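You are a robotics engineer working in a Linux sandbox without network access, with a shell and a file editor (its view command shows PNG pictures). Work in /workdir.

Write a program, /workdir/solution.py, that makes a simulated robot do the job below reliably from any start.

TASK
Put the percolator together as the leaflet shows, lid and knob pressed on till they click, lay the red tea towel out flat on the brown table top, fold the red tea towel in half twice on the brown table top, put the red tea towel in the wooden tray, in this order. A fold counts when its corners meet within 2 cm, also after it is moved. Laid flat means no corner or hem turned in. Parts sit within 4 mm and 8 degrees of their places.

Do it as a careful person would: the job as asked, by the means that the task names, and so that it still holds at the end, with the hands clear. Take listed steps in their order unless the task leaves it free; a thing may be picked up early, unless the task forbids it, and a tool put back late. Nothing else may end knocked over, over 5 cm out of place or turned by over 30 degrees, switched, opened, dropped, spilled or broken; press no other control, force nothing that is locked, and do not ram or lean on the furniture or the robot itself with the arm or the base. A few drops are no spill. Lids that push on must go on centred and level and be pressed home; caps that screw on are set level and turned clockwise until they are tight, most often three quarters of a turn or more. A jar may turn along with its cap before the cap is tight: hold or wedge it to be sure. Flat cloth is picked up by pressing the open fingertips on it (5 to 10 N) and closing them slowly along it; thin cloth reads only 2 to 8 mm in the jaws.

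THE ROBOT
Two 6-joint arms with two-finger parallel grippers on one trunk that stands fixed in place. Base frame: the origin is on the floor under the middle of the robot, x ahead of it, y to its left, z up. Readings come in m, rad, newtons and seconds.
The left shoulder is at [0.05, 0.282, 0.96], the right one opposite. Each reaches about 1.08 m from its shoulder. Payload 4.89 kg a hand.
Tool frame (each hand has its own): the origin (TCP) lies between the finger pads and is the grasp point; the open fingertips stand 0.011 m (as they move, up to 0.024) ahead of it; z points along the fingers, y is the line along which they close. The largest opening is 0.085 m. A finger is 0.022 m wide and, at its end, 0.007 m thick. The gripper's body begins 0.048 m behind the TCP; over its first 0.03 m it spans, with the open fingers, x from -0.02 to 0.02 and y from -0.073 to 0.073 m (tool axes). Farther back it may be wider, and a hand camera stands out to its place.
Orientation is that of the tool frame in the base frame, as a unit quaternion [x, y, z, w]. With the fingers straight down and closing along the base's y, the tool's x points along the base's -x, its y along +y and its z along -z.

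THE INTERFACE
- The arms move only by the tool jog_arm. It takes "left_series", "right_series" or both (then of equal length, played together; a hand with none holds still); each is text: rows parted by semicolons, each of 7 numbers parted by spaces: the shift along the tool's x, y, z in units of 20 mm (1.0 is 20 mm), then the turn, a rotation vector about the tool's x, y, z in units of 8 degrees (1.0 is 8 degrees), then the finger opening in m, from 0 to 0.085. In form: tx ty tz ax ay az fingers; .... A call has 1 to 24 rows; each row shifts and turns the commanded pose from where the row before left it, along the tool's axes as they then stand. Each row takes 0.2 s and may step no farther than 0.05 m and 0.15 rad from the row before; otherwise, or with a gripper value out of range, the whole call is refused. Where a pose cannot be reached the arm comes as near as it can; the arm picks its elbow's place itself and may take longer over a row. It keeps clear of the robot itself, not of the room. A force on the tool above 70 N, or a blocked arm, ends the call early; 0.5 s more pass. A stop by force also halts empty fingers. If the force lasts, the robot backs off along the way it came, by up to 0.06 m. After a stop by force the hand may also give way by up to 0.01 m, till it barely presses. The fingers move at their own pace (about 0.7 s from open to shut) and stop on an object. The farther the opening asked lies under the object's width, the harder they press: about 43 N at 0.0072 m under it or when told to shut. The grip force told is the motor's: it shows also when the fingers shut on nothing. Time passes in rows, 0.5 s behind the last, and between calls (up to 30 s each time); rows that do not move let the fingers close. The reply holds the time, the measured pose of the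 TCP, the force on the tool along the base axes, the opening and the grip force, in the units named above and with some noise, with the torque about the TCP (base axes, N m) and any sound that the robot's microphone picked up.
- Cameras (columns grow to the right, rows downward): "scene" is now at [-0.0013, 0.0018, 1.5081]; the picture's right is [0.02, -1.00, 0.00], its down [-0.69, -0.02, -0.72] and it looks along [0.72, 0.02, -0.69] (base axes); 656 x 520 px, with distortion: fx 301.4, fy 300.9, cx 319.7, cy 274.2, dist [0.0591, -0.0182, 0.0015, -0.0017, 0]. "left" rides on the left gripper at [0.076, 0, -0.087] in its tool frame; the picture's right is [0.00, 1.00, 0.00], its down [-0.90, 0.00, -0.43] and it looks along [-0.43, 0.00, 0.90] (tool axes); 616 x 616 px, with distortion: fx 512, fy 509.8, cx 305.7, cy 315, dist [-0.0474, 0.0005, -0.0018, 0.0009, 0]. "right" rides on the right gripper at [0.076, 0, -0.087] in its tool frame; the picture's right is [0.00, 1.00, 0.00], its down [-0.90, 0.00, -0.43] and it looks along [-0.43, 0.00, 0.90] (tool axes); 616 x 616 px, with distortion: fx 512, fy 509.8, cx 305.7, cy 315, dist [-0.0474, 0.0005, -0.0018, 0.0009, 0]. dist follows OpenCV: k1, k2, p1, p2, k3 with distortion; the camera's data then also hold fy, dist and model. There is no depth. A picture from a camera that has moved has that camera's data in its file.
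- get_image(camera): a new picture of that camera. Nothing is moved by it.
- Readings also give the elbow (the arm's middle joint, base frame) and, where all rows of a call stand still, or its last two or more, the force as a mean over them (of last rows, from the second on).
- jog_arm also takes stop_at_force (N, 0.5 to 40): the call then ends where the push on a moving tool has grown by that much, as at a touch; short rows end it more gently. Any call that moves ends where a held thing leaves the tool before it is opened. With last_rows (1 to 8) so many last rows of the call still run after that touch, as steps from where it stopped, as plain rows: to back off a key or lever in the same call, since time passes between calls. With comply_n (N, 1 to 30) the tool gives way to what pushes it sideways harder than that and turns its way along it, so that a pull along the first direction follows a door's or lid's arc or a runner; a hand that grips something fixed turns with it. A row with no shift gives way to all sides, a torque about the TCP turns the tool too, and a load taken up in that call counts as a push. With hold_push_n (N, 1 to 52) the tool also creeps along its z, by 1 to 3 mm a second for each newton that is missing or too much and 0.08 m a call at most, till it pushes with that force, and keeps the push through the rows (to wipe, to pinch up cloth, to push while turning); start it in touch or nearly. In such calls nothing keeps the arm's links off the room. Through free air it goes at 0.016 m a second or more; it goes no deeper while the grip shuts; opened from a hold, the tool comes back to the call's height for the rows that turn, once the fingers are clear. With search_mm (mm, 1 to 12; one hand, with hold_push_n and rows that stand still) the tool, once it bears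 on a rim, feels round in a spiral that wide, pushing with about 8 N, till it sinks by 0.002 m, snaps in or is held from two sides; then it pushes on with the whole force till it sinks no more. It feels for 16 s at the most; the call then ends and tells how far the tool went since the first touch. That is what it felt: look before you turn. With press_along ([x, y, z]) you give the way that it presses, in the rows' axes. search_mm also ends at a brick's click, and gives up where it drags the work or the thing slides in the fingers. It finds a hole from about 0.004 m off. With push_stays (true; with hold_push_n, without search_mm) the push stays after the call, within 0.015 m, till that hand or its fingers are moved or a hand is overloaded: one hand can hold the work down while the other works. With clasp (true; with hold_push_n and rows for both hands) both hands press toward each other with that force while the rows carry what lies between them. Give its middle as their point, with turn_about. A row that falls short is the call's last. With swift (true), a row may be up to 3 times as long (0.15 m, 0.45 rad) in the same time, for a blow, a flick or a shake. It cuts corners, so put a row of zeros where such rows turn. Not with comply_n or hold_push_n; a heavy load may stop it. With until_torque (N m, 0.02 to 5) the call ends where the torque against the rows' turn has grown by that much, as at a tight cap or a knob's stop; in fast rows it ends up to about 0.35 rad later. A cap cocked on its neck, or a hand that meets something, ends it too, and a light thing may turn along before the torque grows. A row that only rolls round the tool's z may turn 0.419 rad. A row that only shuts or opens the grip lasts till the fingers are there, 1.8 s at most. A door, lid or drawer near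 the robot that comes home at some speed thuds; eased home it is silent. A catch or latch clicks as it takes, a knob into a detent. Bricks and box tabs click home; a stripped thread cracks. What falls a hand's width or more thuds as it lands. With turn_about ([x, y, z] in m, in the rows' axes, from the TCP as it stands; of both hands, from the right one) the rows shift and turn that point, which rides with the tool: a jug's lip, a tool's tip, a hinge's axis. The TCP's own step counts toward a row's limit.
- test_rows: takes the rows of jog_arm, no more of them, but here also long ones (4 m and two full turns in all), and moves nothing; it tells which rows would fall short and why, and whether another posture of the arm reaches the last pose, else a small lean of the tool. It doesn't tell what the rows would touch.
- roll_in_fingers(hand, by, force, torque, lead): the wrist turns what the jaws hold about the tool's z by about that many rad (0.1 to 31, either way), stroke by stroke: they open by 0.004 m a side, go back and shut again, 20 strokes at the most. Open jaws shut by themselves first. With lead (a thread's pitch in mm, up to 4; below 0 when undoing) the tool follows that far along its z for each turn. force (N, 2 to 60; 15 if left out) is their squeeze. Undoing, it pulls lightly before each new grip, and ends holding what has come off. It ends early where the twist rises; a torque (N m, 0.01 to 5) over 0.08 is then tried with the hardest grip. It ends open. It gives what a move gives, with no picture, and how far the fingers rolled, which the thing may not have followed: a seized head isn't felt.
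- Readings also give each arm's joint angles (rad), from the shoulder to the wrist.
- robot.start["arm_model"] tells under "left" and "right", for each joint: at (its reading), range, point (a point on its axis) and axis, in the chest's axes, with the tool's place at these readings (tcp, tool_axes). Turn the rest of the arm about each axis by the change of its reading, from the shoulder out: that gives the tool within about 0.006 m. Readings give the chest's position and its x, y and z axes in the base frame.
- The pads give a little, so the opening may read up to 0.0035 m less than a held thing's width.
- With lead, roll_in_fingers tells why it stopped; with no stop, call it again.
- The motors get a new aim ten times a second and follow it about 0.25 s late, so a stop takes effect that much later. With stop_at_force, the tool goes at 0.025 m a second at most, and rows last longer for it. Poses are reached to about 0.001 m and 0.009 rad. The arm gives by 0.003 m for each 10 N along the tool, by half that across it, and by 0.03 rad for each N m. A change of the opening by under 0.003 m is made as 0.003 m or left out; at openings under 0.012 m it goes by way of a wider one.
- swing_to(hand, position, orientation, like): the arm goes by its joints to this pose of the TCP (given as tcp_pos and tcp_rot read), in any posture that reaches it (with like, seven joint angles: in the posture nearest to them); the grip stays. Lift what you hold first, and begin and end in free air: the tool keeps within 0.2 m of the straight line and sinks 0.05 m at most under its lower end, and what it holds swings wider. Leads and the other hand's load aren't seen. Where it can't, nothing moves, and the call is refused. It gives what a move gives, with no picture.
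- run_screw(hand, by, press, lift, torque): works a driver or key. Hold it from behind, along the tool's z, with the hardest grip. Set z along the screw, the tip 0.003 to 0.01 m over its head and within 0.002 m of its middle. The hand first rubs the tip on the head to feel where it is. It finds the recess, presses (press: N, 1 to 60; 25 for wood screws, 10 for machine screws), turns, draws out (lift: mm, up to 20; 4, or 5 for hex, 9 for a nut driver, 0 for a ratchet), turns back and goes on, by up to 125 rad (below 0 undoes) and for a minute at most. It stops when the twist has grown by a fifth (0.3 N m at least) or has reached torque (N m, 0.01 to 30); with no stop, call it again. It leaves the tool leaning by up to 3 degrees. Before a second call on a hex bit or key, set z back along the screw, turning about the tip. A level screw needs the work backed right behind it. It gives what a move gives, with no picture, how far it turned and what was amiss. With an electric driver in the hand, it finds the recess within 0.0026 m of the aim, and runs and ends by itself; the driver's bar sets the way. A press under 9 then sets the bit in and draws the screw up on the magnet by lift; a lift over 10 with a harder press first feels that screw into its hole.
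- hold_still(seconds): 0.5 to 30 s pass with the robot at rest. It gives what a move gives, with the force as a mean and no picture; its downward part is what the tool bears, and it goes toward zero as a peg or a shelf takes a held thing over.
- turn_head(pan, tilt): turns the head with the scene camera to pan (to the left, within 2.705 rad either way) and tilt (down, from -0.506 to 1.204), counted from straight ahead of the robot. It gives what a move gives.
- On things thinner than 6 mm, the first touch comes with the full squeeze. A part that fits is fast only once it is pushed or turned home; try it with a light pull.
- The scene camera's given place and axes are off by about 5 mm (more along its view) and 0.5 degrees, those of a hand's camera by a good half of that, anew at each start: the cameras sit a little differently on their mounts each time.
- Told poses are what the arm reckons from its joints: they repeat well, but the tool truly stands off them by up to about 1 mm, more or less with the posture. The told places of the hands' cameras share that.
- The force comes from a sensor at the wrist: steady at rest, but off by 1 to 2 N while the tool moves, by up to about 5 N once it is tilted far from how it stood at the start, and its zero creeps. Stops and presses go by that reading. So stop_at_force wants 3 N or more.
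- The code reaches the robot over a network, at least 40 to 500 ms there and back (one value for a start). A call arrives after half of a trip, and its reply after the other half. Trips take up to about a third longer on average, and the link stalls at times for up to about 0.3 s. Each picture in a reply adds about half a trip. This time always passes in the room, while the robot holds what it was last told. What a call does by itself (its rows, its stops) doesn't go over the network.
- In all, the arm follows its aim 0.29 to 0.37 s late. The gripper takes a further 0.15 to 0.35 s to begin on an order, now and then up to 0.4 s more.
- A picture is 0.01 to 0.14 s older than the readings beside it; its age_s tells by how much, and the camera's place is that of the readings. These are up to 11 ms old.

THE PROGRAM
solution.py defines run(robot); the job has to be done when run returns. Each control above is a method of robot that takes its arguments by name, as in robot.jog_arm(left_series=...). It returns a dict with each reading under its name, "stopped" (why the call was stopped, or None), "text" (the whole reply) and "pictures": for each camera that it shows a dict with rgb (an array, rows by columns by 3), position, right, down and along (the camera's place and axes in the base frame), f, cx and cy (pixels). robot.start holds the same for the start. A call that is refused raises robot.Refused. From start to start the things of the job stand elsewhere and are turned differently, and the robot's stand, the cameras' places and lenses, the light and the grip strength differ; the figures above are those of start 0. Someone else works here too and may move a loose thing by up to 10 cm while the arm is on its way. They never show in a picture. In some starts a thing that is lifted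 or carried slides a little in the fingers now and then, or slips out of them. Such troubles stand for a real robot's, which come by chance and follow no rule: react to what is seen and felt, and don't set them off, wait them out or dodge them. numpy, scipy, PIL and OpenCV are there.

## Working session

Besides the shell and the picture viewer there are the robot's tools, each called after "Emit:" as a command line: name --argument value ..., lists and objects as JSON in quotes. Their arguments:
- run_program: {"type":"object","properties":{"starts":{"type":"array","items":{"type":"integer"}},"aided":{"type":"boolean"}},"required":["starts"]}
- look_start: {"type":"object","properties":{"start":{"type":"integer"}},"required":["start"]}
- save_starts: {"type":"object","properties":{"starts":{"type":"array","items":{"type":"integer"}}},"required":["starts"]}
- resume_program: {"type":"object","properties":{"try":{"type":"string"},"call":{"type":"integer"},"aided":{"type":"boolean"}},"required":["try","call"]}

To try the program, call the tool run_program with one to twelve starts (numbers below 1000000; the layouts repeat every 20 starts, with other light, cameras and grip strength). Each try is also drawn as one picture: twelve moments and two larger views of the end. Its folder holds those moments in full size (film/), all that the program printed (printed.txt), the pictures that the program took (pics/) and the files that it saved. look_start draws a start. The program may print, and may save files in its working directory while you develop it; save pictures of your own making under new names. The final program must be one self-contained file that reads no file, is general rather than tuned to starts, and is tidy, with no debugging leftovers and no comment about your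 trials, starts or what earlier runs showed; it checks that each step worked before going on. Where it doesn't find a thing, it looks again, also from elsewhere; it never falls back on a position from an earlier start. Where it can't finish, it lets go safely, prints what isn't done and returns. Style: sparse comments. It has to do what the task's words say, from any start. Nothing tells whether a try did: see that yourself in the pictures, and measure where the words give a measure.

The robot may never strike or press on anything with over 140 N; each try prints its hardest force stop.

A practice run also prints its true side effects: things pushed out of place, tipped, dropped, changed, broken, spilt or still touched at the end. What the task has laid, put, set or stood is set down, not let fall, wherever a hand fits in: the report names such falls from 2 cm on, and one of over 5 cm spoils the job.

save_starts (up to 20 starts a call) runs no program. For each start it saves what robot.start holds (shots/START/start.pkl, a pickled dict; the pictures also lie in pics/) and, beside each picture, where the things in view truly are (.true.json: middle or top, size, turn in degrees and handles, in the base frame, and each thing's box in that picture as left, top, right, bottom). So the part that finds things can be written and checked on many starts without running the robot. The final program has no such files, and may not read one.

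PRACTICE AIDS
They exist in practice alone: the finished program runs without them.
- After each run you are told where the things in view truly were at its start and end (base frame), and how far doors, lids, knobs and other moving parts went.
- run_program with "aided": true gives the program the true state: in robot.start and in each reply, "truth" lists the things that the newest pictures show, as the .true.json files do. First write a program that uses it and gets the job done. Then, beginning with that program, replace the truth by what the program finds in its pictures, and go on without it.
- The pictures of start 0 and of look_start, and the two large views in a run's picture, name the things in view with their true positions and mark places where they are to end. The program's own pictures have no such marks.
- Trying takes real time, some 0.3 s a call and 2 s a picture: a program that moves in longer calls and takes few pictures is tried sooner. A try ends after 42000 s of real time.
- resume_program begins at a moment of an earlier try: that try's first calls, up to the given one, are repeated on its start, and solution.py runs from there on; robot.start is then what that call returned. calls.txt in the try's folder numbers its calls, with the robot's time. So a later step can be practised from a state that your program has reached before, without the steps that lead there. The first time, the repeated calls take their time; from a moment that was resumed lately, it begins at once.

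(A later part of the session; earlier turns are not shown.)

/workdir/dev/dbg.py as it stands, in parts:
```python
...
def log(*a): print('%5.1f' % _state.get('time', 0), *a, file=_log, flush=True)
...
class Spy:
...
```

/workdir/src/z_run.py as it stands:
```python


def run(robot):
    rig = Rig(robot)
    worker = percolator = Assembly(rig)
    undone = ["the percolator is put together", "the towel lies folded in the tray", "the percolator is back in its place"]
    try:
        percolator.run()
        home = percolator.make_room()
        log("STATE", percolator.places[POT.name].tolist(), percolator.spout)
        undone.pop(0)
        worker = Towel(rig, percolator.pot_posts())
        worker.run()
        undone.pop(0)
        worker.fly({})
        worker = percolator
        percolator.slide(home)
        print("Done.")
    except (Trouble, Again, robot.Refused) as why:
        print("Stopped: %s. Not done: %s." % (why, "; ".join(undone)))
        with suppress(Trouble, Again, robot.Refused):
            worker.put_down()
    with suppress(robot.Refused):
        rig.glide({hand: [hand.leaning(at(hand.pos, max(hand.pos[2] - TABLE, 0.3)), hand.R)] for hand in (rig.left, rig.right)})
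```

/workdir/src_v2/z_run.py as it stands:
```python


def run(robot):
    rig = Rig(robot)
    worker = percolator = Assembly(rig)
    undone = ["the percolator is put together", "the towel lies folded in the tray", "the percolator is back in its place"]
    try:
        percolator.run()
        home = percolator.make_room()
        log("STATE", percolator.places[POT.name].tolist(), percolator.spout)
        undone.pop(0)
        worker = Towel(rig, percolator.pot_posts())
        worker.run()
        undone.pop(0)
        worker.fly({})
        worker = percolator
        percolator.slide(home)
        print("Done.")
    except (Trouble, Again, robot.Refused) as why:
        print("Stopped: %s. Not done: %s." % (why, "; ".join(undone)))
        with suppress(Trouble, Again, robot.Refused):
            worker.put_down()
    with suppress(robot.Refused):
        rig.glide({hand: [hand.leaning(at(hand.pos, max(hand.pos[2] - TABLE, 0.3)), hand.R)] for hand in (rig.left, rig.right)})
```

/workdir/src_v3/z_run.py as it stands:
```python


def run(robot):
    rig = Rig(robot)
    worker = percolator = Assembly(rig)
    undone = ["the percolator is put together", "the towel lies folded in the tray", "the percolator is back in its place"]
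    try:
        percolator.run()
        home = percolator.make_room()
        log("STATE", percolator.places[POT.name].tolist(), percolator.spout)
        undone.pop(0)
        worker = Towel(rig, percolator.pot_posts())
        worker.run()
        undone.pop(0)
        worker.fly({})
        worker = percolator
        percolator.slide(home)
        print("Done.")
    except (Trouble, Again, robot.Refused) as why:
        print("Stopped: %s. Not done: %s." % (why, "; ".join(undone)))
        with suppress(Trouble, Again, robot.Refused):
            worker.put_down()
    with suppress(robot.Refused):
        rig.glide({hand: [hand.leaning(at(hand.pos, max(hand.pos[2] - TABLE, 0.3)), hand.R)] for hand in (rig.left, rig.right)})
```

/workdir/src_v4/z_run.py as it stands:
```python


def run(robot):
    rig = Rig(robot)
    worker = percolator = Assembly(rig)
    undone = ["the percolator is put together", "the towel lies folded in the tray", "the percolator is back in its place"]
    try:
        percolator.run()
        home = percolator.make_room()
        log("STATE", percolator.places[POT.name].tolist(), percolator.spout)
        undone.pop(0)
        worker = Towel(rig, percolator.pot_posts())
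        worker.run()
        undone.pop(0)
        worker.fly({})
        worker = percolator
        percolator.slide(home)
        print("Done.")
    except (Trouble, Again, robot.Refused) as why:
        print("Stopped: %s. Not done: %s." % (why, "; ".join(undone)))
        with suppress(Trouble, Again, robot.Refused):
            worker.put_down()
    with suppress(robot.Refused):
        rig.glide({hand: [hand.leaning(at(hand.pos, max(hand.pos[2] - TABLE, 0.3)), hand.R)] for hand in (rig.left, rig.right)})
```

```bash
cd /workdir; cat > dev/guard.py <<'E'

# dev only: one reply is made to read as an overload, in a phase that depends on the start
import inspect
_real_run = run
class Faker(Spy):
    fired = False
    def __getattr__(s, k):
        g = Spy.__getattr__(s, k)
        if k != 'jog_arm': return g
        def f(**kw):
            r = g(**kw); names = [fr.function for fr in inspect.stack(0)]
            if not s.fired and all(x.endswith('_series') for x in kw) and all(n in names for n in s.phase):
                s.fired = True; r = dict(r, stopped='stopped in row 1 (right hand): the force on the tool passed its limit at 90 N'); log('FAKED', s.phase)
            elif s.fired: log('after', [x for x in kw if not x.endswith('_series')], r['left_tcp_pos'], r['right_tcp_pos'], r['left_width'], r['right_width'])
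            return r
        return f
def run(robot):
    f = Faker(robot); y = [t for t in robot.start['truth'] if t['name'] == 'percolator pot'][0]['centre']
    f.phase = {918: ('insert', 'travel'), 928: ('slide', 'shift'), 889: ('lay_away', 'hang')}.get(round(y[0] * 1000), ('stow', 'hang'))
    _real_run(f)
E
cat src/[a-y]_*.py dev/dbg.py dev/guard.py > solution.py; echo CAP=2500 >> solution.py; python3 -c "import ast;ast.parse(open('solution.py').read())"
```

```text
(no output)
```

Emit:
run_program --starts '[300,303,305,309]' --aided true

```text
start 300: the program crashed; ended at 0 s after 0 calls; force stops 0; side effects: none; picture: runs/071_start300/film.png
truly, at the start (base frame, m): percolator pot middle [0.918, -0.2, 0.802], turned 0.0 degrees; pump stem middle [0.712, -0.254, 0.798], turned -54.0 degrees; grounds basket middle [0.946, -0.402, 0.759], turned -149.0 degrees; spreader disc middle [0.659, -0.014, 0.747], turned -9.0 degrees; percolator lid middle [0.713, -0.374, 0.754], turned 22.0 degrees; lid knob middle [0.924, -0.32, 0.753], turned 26.0 degrees; red tea towel middle [0.885, 0.067, 0.759], its own corners [[0.805, 0.096, 0.741], [0.902, 0.114, 0.743], [1.059, 0.069, 0.741], [0.885, -0.024, 0.741]], 28% lying open; brown table top top [0.91, 0.1, 0.74], turned -90.0 degrees; wooden tray inside top [0.839, 0.455, 0.744], turned -89.0 degrees; wooden tray middle [0.839, 0.455, 0.755], turned -89.0 degrees
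truly, at the end (base frame, m): percolator pot middle [0.918, -0.2, 0.802], turned 0.0 degrees; pump stem middle [0.712, -0.254, 0.798], turned -54.0 degrees; grounds basket middle [0.946, -0.402, 0.759], turned -149.0 degrees; spreader disc middle [0.659, -0.014, 0.747], turned -9.0 degrees; percolator lid middle [0.713, -0.374, 0.754], turned 22.0 degrees; lid knob middle [0.924, -0.32, 0.753], turned 26.0 degrees; red tea towel middle [0.885, 0.067, 0.759], its own corners [[0.805, 0.096, 0.741], [0.902, 0.114, 0.743], [1.059, 0.069, 0.741], [0.885, -0.024, 0.741]], 28% lying open; brown table top top [0.91, 0.1, 0.74], turned -90.0 degrees; wooden tray inside top [0.839, 0.455, 0.744], turned -89.0 degrees; wooden tray middle [0.839, 0.455, 0.755], turned -89.0 degrees
Traceback (most recent call last):
  File "solution.py", line 2062, in <module>
    _real_run = run
                ^^^
NameError: name 'run' is not defined

start 303: the program crashed; ended at 0 s after 0 calls; force stops 0; side effects: none; picture: runs/071_start303/film.png
truly, at the start (base frame, m): percolator pot middle [0.928, -0.189, 0.802], turned -78.0 degrees; pump stem middle [0.8, -0.069, 0.798], turned -72.0 degrees; grounds basket middle [0.894, -0.329, 0.759], turned -173.0 degrees; spreader disc middle [0.698, -0.061, 0.747], turned -41.0 degrees; percolator lid middle [0.686, -0.38, 0.754], turned -41.0 degrees; lid knob middle [0.809, -0.163, 0.753], turned -136.0 degrees; red tea towel middle [0.848, 0.129, 0.758], its own corners [[0.765, 0.14, 0.741], [0.853, 0.179, 0.741], [0.994, 0.188, 0.741], [0.893, 0.044, 0.741]], 29% lying open; wooden tray inside top [0.886, 0.357, 0.744], turned -92.0 degrees
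truly, at the end (base frame, m): percolator pot middle [0.928, -0.189, 0.802], turned -78.0 degrees; pump stem middle [0.8, -0.069, 0.798], turned -72.0 degrees; grounds basket middle [0.894, -0.329, 0.759], turned -173.0 degrees; spreader disc middle [0.698, -0.061, 0.747], turned -41.0 degrees; percolator lid middle [0.686, -0.38, 0.754], turned -41.0 degrees; lid knob middle [0.809, -0.163, 0.753], turned -136.0 degrees; red tea towel middle [0.848, 0.129, 0.758], its own corners [[0.765, 0.14, 0.741], [0.853, 0.179, 0.741], [0.994, 0.188, 0.741], [0.893, 0.044, 0.741]], 29% lying open; wooden tray inside top [0.886, 0.357, 0.744], turned -92.0 degrees
Traceback (most recent call last):
  File "solution.py", line 2062, in <module>
    _real_run = run
                ^^^
NameError: name 'run' is not defined

start 305: the program crashed; ended at 0 s after 0 calls; force stops 0; side effects: none; picture: runs/071_start305/film.png
truly, at the start (base frame, m): percolator pot middle [0.889, -0.167, 0.802], turned 92.0 degrees; pump stem middle [0.784, -0.289, 0.798], turned 32.0 degrees; grounds basket middle [0.84, -0.382, 0.759], turned 159.0 degrees; spreader disc middle [0.778, -0.124, 0.747], turned -76.0 degrees; percolator lid middle [0.657, -0.331, 0.754], turned -34.0 degrees; lid knob middle [0.963, -0.406, 0.753], turned -41.0 degrees; red tea towel middle [0.813, 0.149, 0.758], its own corners [[0.742, 0.189, 0.741], [0.839, 0.172, 0.741], [0.982, 0.119, 0.741], [0.779, 0.081, 0.741]], 25% lying open; wooden tray inside top [0.859, 0.425, 0.744], turned -59.0 degrees
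truly, at the end (base frame, m): percolator pot middle [0.889, -0.167, 0.802], turned 92.0 degrees; pump stem middle [0.784, -0.289, 0.798], turned 32.0 degrees; grounds basket middle [0.84, -0.382, 0.759], turned 159.0 degrees; spreader disc middle [0.778, -0.124, 0.747], turned -76.0 degrees; percolator lid middle [0.657, -0.331, 0.754], turned -34.0 degrees; lid knob middle [0.963, -0.406, 0.753], turned -41.0 degrees; red tea towel middle [0.813, 0.149, 0.758], its own corners [[0.742, 0.189, 0.741], [0.839, 0.172, 0.741], [0.982, 0.119, 0.741], [0.779, 0.081, 0.741]], 25% lying open; wooden tray inside top [0.859, 0.425, 0.744], turned -59.0 degrees
Traceback (most recent call last):
  File "solution.py", line 2062, in <module>
    _real_run = run
                ^^^
NameError: name 'run' is not defined

start 309: the program crashed; ended at 0 s after 0 calls; force stops 0; side effects: none; picture: runs/071_start309/film.png
truly, at the start (base frame, m): percolator pot middle [0.875, -0.143, 0.802], turned 93.0 degrees; pump stem middle [0.672, -0.382, 0.798], turned 155.0 degrees; grounds basket middle [0.832, -0.284, 0.759], turned -178.0 degrees; spreader disc middle [0.722, -0.273, 0.747], turned -79.0 degrees; percolator lid middle [0.872, -0.426, 0.754], turned -130.0 degrees; lid knob middle [0.746, -0.072, 0.753], turned 176.0 degrees; red tea towel middle [0.894, 0.124, 0.76], its own corners [[0.819, 0.128, 0.741], [0.908, 0.166, 0.742], [1.039, 0.19, 0.741], [0.897, 0.03, 0.741]], 25% lying open; brown table top top [0.91, 0.1, 0.74], turned -90.0 degrees; wooden tray inside top [0.867, 0.333, 0.744], turned -89.0 degrees; wooden tray middle [0.867, 0.333, 0.755], turned -89.0 degrees
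truly, at the end (base frame, m): percolator pot middle [0.875, -0.143, 0.802], turned 93.0 degrees; pump stem middle [0.672, -0.382, 0.798], turned 155.0 degrees; grounds basket middle [0.832, -0.284, 0.759], turned -178.0 degrees; spreader disc middle [0.722, -0.273, 0.747], turned -79.0 degrees; percolator lid middle [0.872, -0.426, 0.754], turned -130.0 degrees; lid knob middle [0.746, -0.072, 0.753], turned 176.0 degrees; red tea towel middle [0.894, 0.124, 0.76], its own corners [[0.819, 0.128, 0.741], [0.908, 0.166, 0.742], [1.039, 0.19, 0.741], [0.897, 0.03, 0.741]], 25% lying open; brown table top top [0.91, 0.1, 0.74], turned -90.0 degrees; wooden tray inside top [0.867, 0.333, 0.744], turned -89.0 degrees; wooden tray middle [0.867, 0.333, 0.755], turned -89.0 degrees
Traceback (most recent call last):
  File "solution.py", line 2062, in <module>
    _real_run = run
                ^^^
NameError: name 'run' is not defined
```

```bash
cd /workdir; cat src/[a-y]_*.py dev/dbg.py src/z_run.py dev/guard.py > solution.py; echo CAP=2500 >> solution.py; python3 -c "import runpy,os;os.chdir('/tmp');print(runpy.run_path('/workdir/solution.py')['run'])"
```

```text
<function run at 0x7fb8aafd3920>
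```

Emit:
run_program --starts '[300,303,305,309]' --aided true

```text
start 300: the program ran to its end; ended at 52 s after 19 calls; force stops 0; side effects: none; picture: runs/072_start300/film.png
truly, at the start (base frame, m): percolator pot middle [0.918, -0.2, 0.802], turned 0.0 degrees; pump stem middle [0.712, -0.254, 0.798], turned -54.0 degrees; grounds basket middle [0.946, -0.402, 0.759], turned -149.0 degrees; spreader disc middle [0.659, -0.014, 0.747], turned -9.0 degrees; percolator lid middle [0.713, -0.374, 0.754], turned 22.0 degrees; lid knob middle [0.924, -0.32, 0.753], turned 26.0 degrees; red tea towel middle [0.885, 0.067, 0.759], its own corners [[0.805, 0.096, 0.741], [0.902, 0.114, 0.743], [1.059, 0.069, 0.741], [0.885, -0.024, 0.741]], 28% lying open; brown table top top [0.91, 0.1, 0.74], turned -90.0 degrees; wooden tray inside top [0.839, 0.455, 0.744], turned -89.0 degrees; wooden tray middle [0.839, 0.455, 0.755], turned -89.0 degrees
truly, at the end (base frame, m): percolator pot middle [0.918, -0.2, 0.802], turned 0.0 degrees; pump stem middle [0.713, -0.253, 0.798], turned -56.0 degrees; grounds basket middle [0.946, -0.402, 0.759], turned -149.0 degrees; spreader disc middle [0.659, -0.014, 0.747], turned -9.0 degrees; percolator lid middle [0.713, -0.374, 0.754], turned 22.0 degrees; lid knob middle [0.924, -0.32, 0.753], turned 26.0 degrees; red tea towel middle [0.885, 0.067, 0.759], its own corners [[0.805, 0.096, 0.741], [0.902, 0.114, 0.743], [1.059, 0.069, 0.741], [0.885, -0.024, 0.741]], 28% lying open; brown table top top [0.91, 0.1, 0.74], turned -90.0 degrees; wooden tray inside top [0.839, 0.455, 0.744], turned -89.0 degrees; wooden tray middle [0.839, 0.455, 0.755], turned -89.0 degrees
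Stopped: the arm ran into something. Not done: the percolator is put together; the towel lies folded in the tray; the percolator is back in its place.

start 303: the program ran to its end; ended at 159 s after 92 calls; force stops 0; side effects: none; picture: runs/072_start303/film.png
truly, at the start (base frame, m): percolator pot middle [0.928, -0.189, 0.802], turned -78.0 degrees; pump stem middle [0.8, -0.069, 0.798], turned -72.0 degrees; grounds basket middle [0.894, -0.329, 0.759], turned -173.0 degrees; spreader disc middle [0.698, -0.061, 0.747], turned -41.0 degrees; percolator lid middle [0.686, -0.38, 0.754], turned -41.0 degrees; lid knob middle [0.809, -0.163, 0.753], turned -136.0 degrees; red tea towel middle [0.848, 0.129, 0.758], its own corners [[0.765, 0.14, 0.741], [0.853, 0.179, 0.741], [0.994, 0.188, 0.741], [0.893, 0.044, 0.741]], 29% lying open; wooden tray inside top [0.886, 0.357, 0.744], turned -92.0 degrees
truly, at the end (base frame, m): percolator pot middle [0.929, -0.188, 0.802], turned -78.0 degrees; pump stem middle [0.929, -0.186, 0.802], turned -82.0 degrees; spreader disc middle [0.929, -0.185, 0.85], turned -54.0 degrees; percolator lid middle [0.928, -0.186, 0.873], turned -30.0 degrees; lid knob middle [0.928, -0.186, 0.89], turned -140.0 degrees; red tea towel middle [0.848, 0.129, 0.758], its own corners [[0.765, 0.14, 0.741], [0.853, 0.179, 0.741], [0.994, 0.188, 0.741], [0.893, 0.044, 0.741]], 29% lying open; wooden tray inside top [0.886, 0.357, 0.744], turned -92.0 degrees; leaflet middle [1.115, -0.338, 0.873], turned -88.0 degrees
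Stopped: the arm ran into something. Not done: the percolator is put together; the towel lies folded in the tray; the percolator is back in its place.

start 305: the program ran to its end; ended at 282 s after 142 calls; force stops 0; side effects: none; picture: runs/072_start305/film.png
truly, at the start (base frame, m): percolator pot middle [0.889, -0.167, 0.802], turned 92.0 degrees; pump stem middle [0.784, -0.289, 0.798], turned 32.0 degrees; grounds basket middle [0.84, -0.382, 0.759], turned 159.0 degrees; spreader disc middle [0.778, -0.124, 0.747], turned -76.0 degrees; percolator lid middle [0.657, -0.331, 0.754], turned -34.0 degrees; lid knob middle [0.963, -0.406, 0.753], turned -41.0 degrees; red tea towel middle [0.813, 0.149, 0.758], its own corners [[0.742, 0.189, 0.741], [0.839, 0.172, 0.741], [0.982, 0.119, 0.741], [0.779, 0.081, 0.741]], 25% lying open; wooden tray inside top [0.859, 0.425, 0.744], turned -59.0 degrees
truly, at the end (base frame, m): percolator pot middle [0.851, -0.457, 0.802], turned 92.0 degrees; percolator lid middle [0.851, -0.459, 0.873], turned -26.0 degrees; lid knob middle [0.851, -0.459, 0.89], turned -27.0 degrees; red tea towel middle [0.757, -0.059, 0.748], its own corners [[0.778, 0.106, 0.743], [0.737, 0.147, 0.742], [0.73, -0.034, 0.743], [0.724, -0.236, 0.743]], 47% lying open; brown table top top [0.91, 0.1, 0.74], turned -90.0 degrees; wooden tray inside top [0.859, 0.425, 0.744], turned -59.0 degrees; leaflet middle [1.114, -0.34, 0.873], turned -90.0 degrees; wooden tray middle [0.859, 0.425, 0.755], turned -59.0 degrees
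Stopped: the arm ran into something. Not done: the towel lies folded in the tray; the percolator is back in its place.

start 309: the program ran to its end; ended at 691 s after 379 calls; force stops 0; side effects: none; picture: runs/072_start309/film.png
truly, at the start (base frame, m): percolator pot middle [0.875, -0.143, 0.802], turned 93.0 degrees; pump stem middle [0.672, -0.382, 0.798], turned 155.0 degrees; grounds basket middle [0.832, -0.284, 0.759], turned -178.0 degrees; spreader disc middle [0.722, -0.273, 0.747], turned -79.0 degrees; percolator lid middle [0.872, -0.426, 0.754], turned -130.0 degrees; lid knob middle [0.746, -0.072, 0.753], turned 176.0 degrees; red tea towel middle [0.894, 0.124, 0.76], its own corners [[0.819, 0.128, 0.741], [0.908, 0.166, 0.742], [1.039, 0.19, 0.741], [0.897, 0.03, 0.741]], 25% lying open; brown table top top [0.91, 0.1, 0.74], turned -90.0 degrees; wooden tray inside top [0.867, 0.333, 0.744], turned -89.0 degrees; wooden tray middle [0.867, 0.333, 0.755], turned -89.0 degrees
truly, at the end (base frame, m): percolator pot middle [0.849, -0.455, 0.802], turned 92.0 degrees; percolator lid middle [0.849, -0.458, 0.873], turned -112.0 degrees; lid knob middle [0.849, -0.458, 0.89], turned 154.0 degrees; red tea towel middle [0.753, 0.113, 0.744], its own corners [[0.756, 0.22, 0.768], [0.761, 0.217, 0.764], [0.756, 0.217, 0.765], [0.754, 0.221, 0.763]], 27% lying open; brown table top top [0.91, 0.1, 0.74], turned -90.0 degrees; wooden tray inside top [0.867, 0.333, 0.744], turned -89.0 degrees; wooden tray middle [0.867, 0.333, 0.755], turned -89.0 degrees
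Stopped: the arm ran into something. Not done: the towel lies folded in the tray; the percolator is back in its place.
```

```bash
cd /workdir; python3 - <<'E'
h=open('src/z_run.py').read()
a='''["the percolator is put together", "the towel lies folded in the tray", "the percolator is back in its place"]'''
assert a in h
h=h.replace(a,'''["putting the percolator together", "folding the towel and laying it in the tray", "setting the percolator back"]''')
open('src/z_run.py','w').write(h)
E
cat src/z_run.py | tail -8; cat src/[a-y]_*.py dev/dbg.py dev/inv2.py > solution.py; echo CAP=700 >> solution.py; python3 -c "import runpy,os;os.chdir('/tmp');print(runpy.run_path('/workdir/solution.py')['run'])"
```

```text
        percolator.slide(home)
        print("Done.")
    except (Trouble, Again, robot.Refused) as why:
        print("Stopped: %s. Not done: %s." % (why, "; ".join(undone)))
        with suppress(Trouble, Again, robot.Refused):
            worker.put_down()
    with suppress(robot.Refused):
        rig.glide({hand: [hand.leaning(at(hand.pos, max(hand.pos[2] - TABLE, 0.3)), hand.R)] for hand in (rig.left, rig.right)})
<function run at 0x7f229188f7e0>
```

Emit:
run_program --starts '[320,321,322,323,324,325,326,327,328,329]' --aided true

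```text
start 320: the program ran to its end; ended at 214 s after 114 calls; force stops 0; side effects: none; picture: runs/073_start320/film.png
truly, at the start (base frame, m): percolator pot middle [0.918, -0.2, 0.802], turned 0.0 degrees; pump stem middle [0.712, -0.254, 0.798], turned -54.0 degrees; grounds basket middle [0.946, -0.402, 0.759], turned -149.0 degrees; spreader disc middle [0.659, -0.014, 0.747], turned -9.0 degrees; percolator lid middle [0.713, -0.374, 0.754], turned 22.0 degrees; lid knob middle [0.924, -0.32, 0.753], turned 26.0 degrees; red tea towel middle [0.885, 0.067, 0.759], its own corners [[0.805, 0.096, 0.741], [0.902, 0.114, 0.743], [1.059, 0.069, 0.741], [0.885, -0.024, 0.741]], 28% lying open; brown table top top [0.91, 0.1, 0.74], turned -90.0 degrees; wooden tray inside top [0.839, 0.455, 0.744], turned -89.0 degrees
truly, at the end (base frame, m): percolator pot middle [0.918, -0.2, 0.802], turned 0.0 degrees; pump stem middle [0.712, -0.254, 0.798], turned -54.0 degrees; grounds basket middle [0.946, -0.402, 0.759], turned -149.0 degrees; spreader disc middle [0.659, -0.014, 0.747], turned -9.0 degrees; percolator lid middle [0.713, -0.374, 0.754], turned 22.0 degrees; lid knob middle [0.671, -0.15, 0.753], turned 15.0 degrees; red tea towel middle [0.885, 0.067, 0.759], its own corners [[0.805, 0.096, 0.741], [0.902, 0.114, 0.743], [1.059, 0.069, 0.741], [0.885, -0.024, 0.741]], 28% lying open; brown table top top [0.91, 0.1, 0.74], turned -90.0 degrees; wooden tray inside top [0.839, 0.455, 0.744], turned -89.0 degrees
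Done. knob {'centre': [0.671, -0.15, 0.753], 'tilt': 0, 'foot_top_z': [0.74, 0.766]}

start 321: the program ran to its end; ended at 113 s after 54 calls; force stops 0; side effects: perc knob on the floor; picture: runs/073_start321/film.png
truly, at the start (base frame, m): percolator pot middle [0.89, -0.154, 0.802], turned 15.0 degrees; pump stem middle [0.679, -0.368, 0.798], turned 80.0 degrees; grounds basket middle [0.731, -0.15, 0.759], turned -109.0 degrees; spreader disc middle [0.725, -0.057, 0.747], turned 97.0 degrees; percolator lid middle [0.926, -0.351, 0.754], turned 108.0 degrees; lid knob middle [0.683, -0.253, 0.753], turned 30.0 degrees; red tea towel middle [0.915, 0.123, 0.758], its own corners [[0.814, 0.126, 0.741], [0.916, 0.17, 0.741], [1.091, 0.172, 0.741], [0.908, 0.026, 0.741]], 29% lying open; brown table top top [0.91, 0.1, 0.74], turned -90.0 degrees; wooden tray inside top [0.926, 0.482, 0.744], turned -87.0 degrees
truly, at the end (base frame, m): percolator pot middle [0.89, -0.154, 0.802], turned 15.0 degrees; pump stem middle [0.679, -0.368, 0.798], turned 80.0 degrees; grounds basket middle [0.731, -0.151, 0.759], turned -109.0 degrees; spreader disc middle [0.725, -0.057, 0.747], turned 97.0 degrees; percolator lid middle [0.926, -0.351, 0.754], turned 108.0 degrees; lid knob middle [0.865, -0.943, 0.013], turned -99.0 degrees; red tea towel middle [0.915, 0.123, 0.758], its own corners [[0.814, 0.126, 0.741], [0.916, 0.17, 0.741], [1.091, 0.172, 0.741], [0.908, 0.026, 0.741]], 29% lying open; brown table top top [0.91, 0.1, 0.74], turned -90.0 degrees; wooden tray inside top [0.926, 0.482, 0.744], turned -87.0 degrees
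Done. knob {'centre': [0.865, -0.943, 0.013], 'tilt': 180, 'foot_top_z': [0.0, 0.026]}

start 322: the program ran to its end; ended at 206 s after 107 calls; force stops 0; side effects: none; picture: runs/073_start322/film.png
truly, at the start (base frame, m): percolator pot middle [0.853, -0.156, 0.802], turned 73.0 degrees; pump stem middle [0.789, -0.314, 0.798], turned -2.0 degrees; grounds basket middle [0.666, -0.345, 0.759], turned -71.0 degrees; spreader disc middle [0.729, -0.121, 0.747], turned 3.0 degrees; percolator lid middle [0.767, -0.409, 0.754], turned 93.0 degrees; lid knob middle [0.695, -0.249, 0.753], turned 179.0 degrees; red tea towel middle [0.868, 0.134, 0.762], its own corners [[0.782, 0.153, 0.741], [0.883, 0.175, 0.741], [1.019, 0.17, 0.742], [0.856, 0.062, 0.741]], 21% lying open; wooden tray inside top [0.845, 0.449, 0.744], turned -118.0 degrees; wooden tray middle [0.845, 0.449, 0.755], turned -118.0 degrees
truly, at the end (base frame, m): percolator pot middle [0.853, -0.156, 0.802], turned 73.0 degrees; pump stem middle [0.789, -0.314, 0.798], turned -2.0 degrees; grounds basket middle [0.671, -0.33, 0.759], turned 91.0 degrees; spreader disc middle [0.729, -0.121, 0.747], turned 3.0 degrees; percolator lid middle [0.767, -0.409, 0.754], turned 93.0 degrees; lid knob middle [0.695, -0.249, 0.753], turned 179.0 degrees; red tea towel middle [0.868, 0.134, 0.762], its own corners [[0.782, 0.153, 0.741], [0.883, 0.175, 0.741], [1.019, 0.17, 0.742], [0.856, 0.062, 0.741]], 21% lying open; wooden tray inside top [0.845, 0.449, 0.744], turned -118.0 degrees
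Done. basket {'centre': [0.671, -0.33, 0.759], 'tilt': 0, 'foot_top_z': [0.74, 0.778]}

start 323: the program crashed; ended at 54 s after 30 calls; force stops 0; side effects: none; picture: runs/073_start323/film.png
truly, at the start (base frame, m): percolator pot middle [0.928, -0.189, 0.802], turned -78.0 degrees; pump stem middle [0.8, -0.069, 0.798], turned -72.0 degrees; grounds basket middle [0.894, -0.329, 0.759], turned -173.0 degrees; spreader disc middle [0.698, -0.061, 0.747], turned -41.0 degrees; percolator lid middle [0.686, -0.38, 0.754], turned -41.0 degrees; lid knob middle [0.809, -0.163, 0.753], turned -136.0 degrees; red tea towel middle [0.848, 0.129, 0.758], its own corners [[0.765, 0.14, 0.741], [0.853, 0.179, 0.741], [0.994, 0.188, 0.741], [0.893, 0.044, 0.741]], 29% lying open; wooden tray inside top [0.886, 0.357, 0.744], turned -92.0 degrees; wooden tray middle [0.886, 0.357, 0.755], turned -92.0 degrees
truly, at the end (base frame, m): percolator pot middle [0.928, -0.189, 0.802], turned -78.0 degrees; pump stem middle [0.8, -0.069, 0.798], turned -72.0 degrees; grounds basket middle [0.949, -0.346, 0.759], turned -171.0 degrees; spreader disc middle [0.698, -0.061, 0.747], turned -41.0 degrees; percolator lid middle [0.686, -0.38, 0.754], turned -41.0 degrees; lid knob middle [0.809, -0.163, 0.753], turned -136.0 degrees; red tea towel middle [0.848, 0.129, 0.758], its own corners [[0.765, 0.14, 0.741], [0.853, 0.179, 0.741], [0.994, 0.188, 0.741], [0.893, 0.044, 0.741]], 29% lying open; wooden tray inside top [0.886, 0.357, 0.744], turned -92.0 degrees; leaflet middle [1.115, -0.338, 0.873], turned -88.0 degrees
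Traceback (most recent call last):
  File "solution.py", line 2075, in run
    a.fallen = other_end(shape, a.fallen); a.turn_up(shape); rig.right.move((at(rig.right.pos, 0.22),))
               ~~~~~~~~~^^^^^^^^^^^^^^^^^
  File "solution.py", line 426, in other_end
    return Pose(pose.foot + shape.top * pose.axis, -pose.axis, pose.share)
                ^^^^^^^^^
AttributeError: 'NoneType' object has no attribute 'foot'

start 324: the program ran to its end; ended at 218 s after 114 calls; force stops 0; side effects: none; picture: runs/073_start324/film.png
truly, at the start (base frame, m): percolator pot middle [0.918, -0.2, 0.802], turned 0.0 degrees; pump stem middle [0.782, -0.187, 0.798], turned 70.0 degrees; grounds basket middle [0.681, -0.153, 0.759], turned -124.0 degrees; spreader disc middle [0.783, -0.071, 0.747], turned 100.0 degrees; percolator lid middle [0.924, -0.329, 0.754], turned -103.0 degrees; lid knob middle [0.689, -0.059, 0.753], turned 56.0 degrees; red tea towel middle [0.903, 0.127, 0.761], its own corners [[0.816, 0.131, 0.741], [0.91, 0.17, 0.743], [1.046, 0.158, 0.741], [0.904, 0.023, 0.742]], 24% lying open; brown table top top [0.91, 0.1, 0.74], turned -90.0 degrees; wooden tray inside top [0.914, 0.404, 0.744], turned -111.0 degrees
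truly, at the end (base frame, m): percolator pot middle [0.918, -0.2, 0.802], turned 0.0 degrees; pump stem middle [0.782, -0.187, 0.798], turned 70.0 degrees; grounds basket middle [0.682, -0.151, 0.759], turned -124.0 degrees; spreader disc middle [0.783, -0.071, 0.747], turned 100.0 degrees; percolator lid middle [0.924, -0.329, 0.754], turned -103.0 degrees; lid knob middle [0.67, -0.27, 0.753], turned 110.0 degrees; red tea towel middle [0.903, 0.127, 0.761], its own corners [[0.816, 0.131, 0.741], [0.91, 0.17, 0.743], [1.046, 0.158, 0.741], [0.904, 0.023, 0.742]], 24% lying open; brown table top top [0.91, 0.1, 0.74], turned -90.0 degrees; wooden tray inside top [0.914, 0.404, 0.744], turned -111.0 degrees
Done. knob {'centre': [0.67, -0.27, 0.753], 'tilt': 0, 'foot_top_z': [0.74, 0.766]}

start 325: the program ran to its end; ended at 235 s after 102 calls; force stops 0; side effects: none; picture: runs/073_start325/film.png
truly, at the start (base frame, m): percolator pot middle [0.889, -0.167, 0.802], turned 92.0 degrees; pump stem middle [0.784, -0.289, 0.798], turned 32.0 degrees; grounds basket middle [0.84, -0.382, 0.759], turned 159.0 degrees; spreader disc middle [0.778, -0.124, 0.747], turned -76.0 degrees; percolator lid middle [0.657, -0.331, 0.754], turned -34.0 degrees; lid knob middle [0.963, -0.406, 0.753], turned -41.0 degrees; red tea towel middle [0.813, 0.149, 0.758], its own corners [[0.742, 0.189, 0.741], [0.839, 0.172, 0.741], [0.982, 0.119, 0.741], [0.779, 0.081, 0.741]], 25% lying open; wooden tray inside top [0.859, 0.425, 0.744], turned -59.0 degrees
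truly, at the end (base frame, m): percolator pot middle [0.889, -0.167, 0.802], turned 92.0 degrees; pump stem middle [0.784, -0.289, 0.798], turned 32.0 degrees; grounds basket middle [0.84, -0.382, 0.759], turned 159.0 degrees; spreader disc middle [0.778, -0.124, 0.747], turned -76.0 degrees; percolator lid middle [0.657, -0.331, 0.754], turned -34.0 degrees; lid knob middle [0.674, -0.178, 0.753], turned -50.0 degrees; red tea towel middle [0.813, 0.149, 0.758], its own corners [[0.742, 0.189, 0.741], [0.839, 0.172, 0.741], [0.982, 0.119, 0.741], [0.779, 0.081, 0.741]], 25% lying open; wooden tray inside top [0.859, 0.425, 0.744], turned -59.0 degrees
Done. knob {'centre': [0.674, -0.178, 0.753], 'tilt': 0, 'foot_top_z': [0.74, 0.766]}

start 326: the program ran to its end; ended at 178 s after 85 calls; force stops 0; side effects: none; picture: runs/073_start326/film.png
truly, at the start (base frame, m): percolator pot middle [0.79, -0.192, 0.802], turned 5.0 degrees; pump stem middle [0.778, -0.055, 0.798], turned -148.0 degrees; grounds basket middle [0.897, -0.382, 0.759], turned 63.0 degrees; spreader disc middle [0.669, -0.301, 0.747], turned -172.0 degrees; percolator lid middle [0.733, -0.409, 0.754], turned -102.0 degrees; lid knob middle [0.655, 0.018, 0.753], turned -44.0 degrees; red tea towel middle [0.869, 0.138, 0.758], its own corners [[0.775, 0.124, 0.745], [0.861, 0.192, 0.749], [1.008, 0.216, 0.741], [0.884, 0.088, 0.748]], 27% lying open; brown table top top [0.91, 0.1, 0.74], turned -90.0 degrees
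truly, at the end (base frame, m): percolator pot middle [0.79, -0.192, 0.802], turned 5.0 degrees; pump stem middle [0.778, -0.055, 0.798], turned -148.0 degrees; grounds basket middle [0.897, -0.382, 0.759], turned 63.0 degrees; spreader disc middle [0.669, -0.301, 0.747], turned -172.0 degrees; percolator lid middle [0.733, -0.409, 0.754], turned -102.0 degrees; lid knob middle [0.67, -0.12, 0.753], turned -70.0 degrees; red tea towel middle [0.869, 0.138, 0.758], its own corners [[0.775, 0.124, 0.745], [0.861, 0.192, 0.749], [1.008, 0.216, 0.741], [0.884, 0.088, 0.748]], 27% lying open; brown table top top [0.91, 0.1, 0.74], turned -90.0 degrees; wooden tray inside top [0.938, 0.494, 0.744], turned -115.0 degrees
Done. knob {'centre': [0.67, -0.12, 0.753], 'tilt': 0, 'foot_top_z': [0.74, 0.766]}

start 327: the program ran to its end; ended at 142 s after 74 calls; force stops 0; side effects: none; picture: runs/073_start327/film.png
truly, at the start (base frame, m): percolator pot middle [0.893, -0.164, 0.802], turned 98.0 degrees; pump stem middle [0.794, -0.404, 0.798], turned -3.0 degrees; grounds basket middle [0.752, -0.066, 0.759], turned 169.0 degrees; spreader disc middle [0.877, -0.39, 0.747], turned 159.0 degrees; percolator lid middle [0.752, -0.27, 0.754], turned 13.0 degrees; lid knob middle [0.764, -0.153, 0.753], turned 72.0 degrees; red tea towel middle [0.856, 0.155, 0.757], its own corners [[0.768, 0.169, 0.741], [0.867, 0.187, 0.742], [1.019, 0.205, 0.741], [0.848, 0.041, 0.741]], 29% lying open; brown table top top [0.91, 0.1, 0.74], turned -90.0 degrees; wooden tray inside top [0.851, 0.428, 0.744], turned -120.0 degrees
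truly, at the end (base frame, m): percolator pot middle [0.893, -0.164, 0.802], turned 98.0 degrees; pump stem middle [0.794, -0.404, 0.798], turned -3.0 degrees; grounds basket middle [0.752, -0.066, 0.759], turned 169.0 degrees; spreader disc middle [0.877, -0.39, 0.747], turned 159.0 degrees; percolator lid middle [0.752, -0.27, 0.754], turned 13.0 degrees; lid knob middle [0.669, -0.39, 0.753], turned -44.0 degrees; red tea towel middle [0.856, 0.155, 0.757], its own corners [[0.768, 0.169, 0.741], [0.867, 0.187, 0.742], [1.019, 0.205, 0.741], [0.848, 0.041, 0.741]], 29% lying open; brown table top top [0.91, 0.1, 0.74], turned -90.0 degrees; wooden tray inside top [0.851, 0.428, 0.744], turned -120.0 degrees
Done. knob {'centre': [0.669, -0.39, 0.753], 'tilt': 0, 'foot_top_z': [0.74, 0.766]}

start 328: the program ran to its end; ended at 261 s after 110 calls; force stops 0; side effects: none; picture: runs/073_start328/film.png
truly, at the start (base frame, m): percolator pot middle [0.866, -0.246, 0.802], turned -1.0 degrees; pump stem middle [0.714, -0.256, 0.798], turned -77.0 degrees; grounds basket middle [0.877, -0.37, 0.759], turned -123.0 degrees; spreader disc middle [0.79, -0.059, 0.747], turned 1.0 degrees; percolator lid middle [0.699, -0.406, 0.754], turned 78.0 degrees; lid knob middle [0.887, -0.125, 0.753], turned -153.0 degrees; red tea towel middle [0.833, 0.127, 0.758], its own corners [[0.733, 0.104, 0.741], [0.827, 0.166, 0.742], [0.99, 0.211, 0.741], [0.86, 0.016, 0.741]], 31% lying open
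truly, at the end (base frame, m): percolator pot middle [0.866, -0.246, 0.802], turned -1.0 degrees; pump stem middle [0.714, -0.256, 0.798], turned -77.0 degrees; grounds basket middle [0.877, -0.37, 0.759], turned -123.0 degrees; spreader disc middle [0.79, -0.059, 0.747], turned 1.0 degrees; percolator lid middle [0.699, -0.406, 0.754], turned 78.0 degrees; lid knob middle [0.67, -0.15, 0.753], turned 130.0 degrees; red tea towel middle [0.833, 0.127, 0.758], its own corners [[0.733, 0.104, 0.741], [0.827, 0.166, 0.742], [0.99, 0.211, 0.741], [0.86, 0.016, 0.741]], 31% lying open; wooden tray inside top [0.937, 0.469, 0.744], turned -72.0 degrees
Done. knob {'centre': [0.67, -0.15, 0.753], 'tilt': 0, 'foot_top_z': [0.74, 0.766]}

start 329: the program ran to its end; ended at 349 s after 166 calls; force stops 0; side effects: none; picture: runs/073_start329/film.png
truly, at the start (base frame, m): percolator pot middle [0.875, -0.143, 0.802], turned 93.0 degrees; pump stem middle [0.672, -0.382, 0.798], turned 155.0 degrees; grounds basket middle [0.832, -0.284, 0.759], turned -178.0 degrees; spreader disc middle [0.722, -0.273, 0.747], turned -79.0 degrees; percolator lid middle [0.872, -0.426, 0.754], turned -130.0 degrees; lid knob middle [0.746, -0.072, 0.753], turned 176.0 degrees; red tea towel middle [0.894, 0.124, 0.76], its own corners [[0.819, 0.128, 0.741], [0.908, 0.166, 0.742], [1.039, 0.19, 0.741], [0.897, 0.03, 0.741]], 25% lying open; brown table top top [0.91, 0.1, 0.74], turned -90.0 degrees; wooden tray inside top [0.867, 0.333, 0.744], turned -89.0 degrees
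truly, at the end (base frame, m): percolator pot middle [0.875, -0.143, 0.802], turned 93.0 degrees; pump stem middle [0.672, -0.382, 0.798], turned 155.0 degrees; grounds basket middle [0.672, -0.15, 0.759], turned -115.0 degrees; spreader disc middle [0.722, -0.273, 0.747], turned -79.0 degrees; percolator lid middle [0.872, -0.426, 0.754], turned -130.0 degrees; lid knob middle [0.746, -0.072, 0.753], turned 176.0 degrees; red tea towel middle [0.894, 0.124, 0.76], its own corners [[0.819, 0.128, 0.741], [0.908, 0.166, 0.742], [1.039, 0.19, 0.741], [0.897, 0.03, 0.741]], 25% lying open; brown table top top [0.91, 0.1, 0.74], turned -90.0 degrees; wooden tray inside top [0.867, 0.333, 0.744], turned -89.0 degrees
Done. basket {'centre': [0.672, -0.15, 0.759], 'tilt': 0, 'foot_top_z': [0.74, 0.778]}
```

```bash
cd /workdir; cp clean_v4.py solution.py; sed -i 's/    with suppress(robot.Refused):/    with suppress(Trouble, robot.Refused):/' src/z_run.py; tail -3 src/z_run.py; grep -v -E "  pic|STOPPED" runs/073_start321/log.txt | cut -c1-260 | sed -n 7,40p; grep -v -E "  pic|STOPPED" runs/073_start323/log.txt | cut -c1-220 | sed -n 7,20p
```

```text
            worker.put_down()
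    with suppress(Trouble, robot.Refused):
        rig.glide({hand: [hand.leaning(at(hand.pos, max(hand.pos[2] - TABLE, 0.3)), hand.R)] for hand in (rig.left, rig.right)})
  6.8 locate pot None [ 0.8885 -0.156   0.7401] 0.83
  9.6 fallen? [ 0.6841 -0.2541  0.7401] [-0.  0.  1.] 0.97
 16.7 examine knob [(array([ 0.6834, -0.2535,  0.7403]), 1, np.float64(0.73)), (array([ 0.6681, -0.2536,  0.7575]), 90, np.float64(0.36)), (array([ 0.6836, -0.2544,  0.7406]), 1, np.float64(0.98))] {'centre': [0.683, -0.253, 0.753], 'tilt': 0, 'foot_top_z': [0
 16.7 mouth 0.0
 16.7 right [ 0.6895 -0.2431  0.7629] [-43.2355  24.5419   0.      59.7689] [ 0.67   -0.2431  0.767 ] [-40.  -0.   0. -90.] [ 0.67  -0.24   0.755] [ 0. -1. -0.]
 35.6   !! 16 ["stopped in row 7 (right hand): the force on the tool changed by as much as was asked; the commanded pose now lies on the row's line, as far along as the tool go"]
 35.6 down [0.8109 1.2719 0.9868] [0.  2.6 1.1]
 37.2 across [(array([ 0.6904, -0.2417,  0.764 ]), 30.0, array([0., 3., 1.]))] {'own_corners': [[0.814, 0.126, 0.741], [0.916, 0.17, 0.741], [1.091, 0.172, 0.741], [0.908, 0.026, 0.741]], 'lies_open': 0.29, 'top_z': 0.801} 
 37.2 height 0.06104816833524894
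 46.1 upright [(array([ 0.6696, -0.2434,  0.7811]), 30.0, array([0., 1., 2.]))] {'own_corners': [[0.814, 0.126, 0.741], [0.916, 0.17, 0.741], [1.091, 0.172, 0.741], [0.908, 0.026, 0.741]], 'lies_open': 0.29, 'top_z': 0.801} 
 49.3   !! 23 ["stopped in row 11 (right hand): the force on the tool changed by as much as was asked; the commanded pose now lies on the row's line, as far along as the tool g"]
 49.3 stood [-0.2761 -0.2526  1.3518] [0.1 1.7 1.8] {'centre': [0.67, -0.254, 0.755], 'tilt': 89, 'foot_top_z': [0.734, 0.776]}
 59.4 fallen? [ 0.6769 -0.2689  0.7587] [-0.0237  0.9997  0.0008] 0.75
 66.3 examine knob [(array([ 0.6794, -0.2573,  0.7467]), 25, np.float64(0.53)), (array([ 0.6764, -0.2433,  0.756 ]), 90, np.float64(0.91)), (array([ 0.6649, -0.2569,  0.7519]), 52, np.float64(0.58))] {'centre': [0.676, -0.254, 0.755], 'tilt': 90, 'foot_top_z':
 73.8 mouth 0.78
 73.8 LAID {'centre': [0.676, -0.254, 0.755], 'tilt': 90, 'foot_top_z': [0.738, 0.772]} Pose(foot=array([ 0.6766, -0.2693,  0.756 ]), axis=array([-0.008 ,  1.    , -0.0008]), share=np.float64(0.9090909090909091))
 73.8 right [ 0.6824 -0.2656  0.7733] [ 24.4561  22.7414   0.     -94.7234] [ 0.6518 -0.2717  0.7624] [ -0. -66.   0.   0.] [ 0.67 -0.27  0.74] [ 0. -0.  1.]
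 90.5   !! 41 ["stopped in row 7 (right hand): the force on the tool changed by as much as was asked; the commanded pose now lies on the row's line, as far along as the tool go"]
 90.5 down [ 0.3306 -0.6569  0.6753] [ 0.4  0.5 -0.4]
 92.3 across [(array([ 0.6826, -0.2663,  0.7747]), 28.9, array([0., 0., 2.]))] {'own_corners': [[0.814, 0.126, 0.741], [0.916, 0.17, 0.741], [1.091, 0.172, 0.741], [0.908, 0.026, 0.741]], 'lies_open': 0.29, 'top_z': 0.801} 
 92.3 height 0.05639308266448971
 97.5   !! 45 ['stopped in row 13 (right hand): the held thing left the tool; the commanded pose is now the measured one']
 99.1   !! 46 ['heard: thud, thud, thud, thud']
105.8 fallen? [ 0.7522 -0.132   0.7516] [-0.3698 -0.346   0.8623] 0.68
112.6 examine knob [(array([ 0.7261, -0.1584,  0.7609]), 31, np.float64(0.59)), (array([ 0.713 , -0.1493,  0.7642]), 90, np.float64(0.53)), (array([ 0.7261, -0.1577,  0.7609]), 30, np.float64(0.68))] {'centre': [0.865, -0.943, 0.013], 'tilt': 180, 'foot_top_z'
112.6 mouth 0.35
112.6 NOW {'centre': [0.865, -0.943, 0.013], 'tilt': 180, 'foot_top_z': [0.0, 0.026]} Pose(foot=array([ 0.7261, -0.1577,  0.7609]), axis=array([-0.407 ,  0.2843,  0.868 ]), share=np.float64(0.6818181818181818))
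  5.0 locate spreader disc None [ 0.9061 -0.3326  0.74  ] 0.5
  7.6 locate spreader disc None [0.8643 0.115  0.74  ] 0.28
  9.6 locate spreader disc None [ 0.6985 -0.0615  0.7402] 0.98
 12.6 fallen? [ 0.895  -0.3305  0.7402] [-0. -0.  1.] 1.0
 18.6 examine basket [(array([ 0.8951, -0.3297,  0.7408]), 2, np.float64(0.96)), (array([ 0.8942, -0.3302,  0.7431]), 1, np.float64(0.98))] {'centre': [0.894, -0.329, 0.759], 'tilt': 0, 'foot_top_z': [0.74, 0.778]}
 18.6 mouth 0.9
 18.6 right [ 0.8961 -0.3385  0.7644] [ 49.7108   4.8052   0.     -83.7344] [ 0.6604 -0.2196  0.7778] [ -28.2843   28.2843    0.     -135.    ] [ 0.67  -0.21   0.769] [-0.7071 -0.7071 -0.    ]
 35.2   !! 20 ["stopped in row 2 (right hand): the force on the tool changed by as much as was asked; the commanded pose now lies on the row's line, as far along as the tool go"]
 35.2 down [  2.4821 -22.4482  18.9118] [ 1.5  1.8 -0.5]
 47.9 fallen? [ 0.95   -0.347   0.7401] [-0.  0.  1.] 0.99
 54.2 examine basket [(array([ 0.9489, -0.3463,  0.7407]), 1, np.float64(0.97)), (array([ 0.9499, -0.3465,  0.7408]), 1, np.float64(0.98))] {'centre': [0.949, -0.346, 0.759], 'tilt': 0, 'foot_top_z': [0.74, 0.778]}
 54.2 mouth 0.92
 54.2 LAID {'centre': [0.949, -0.346, 0.759], 'tilt': 0, 'foot_top_z': [0.74, 0.778]} None
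```

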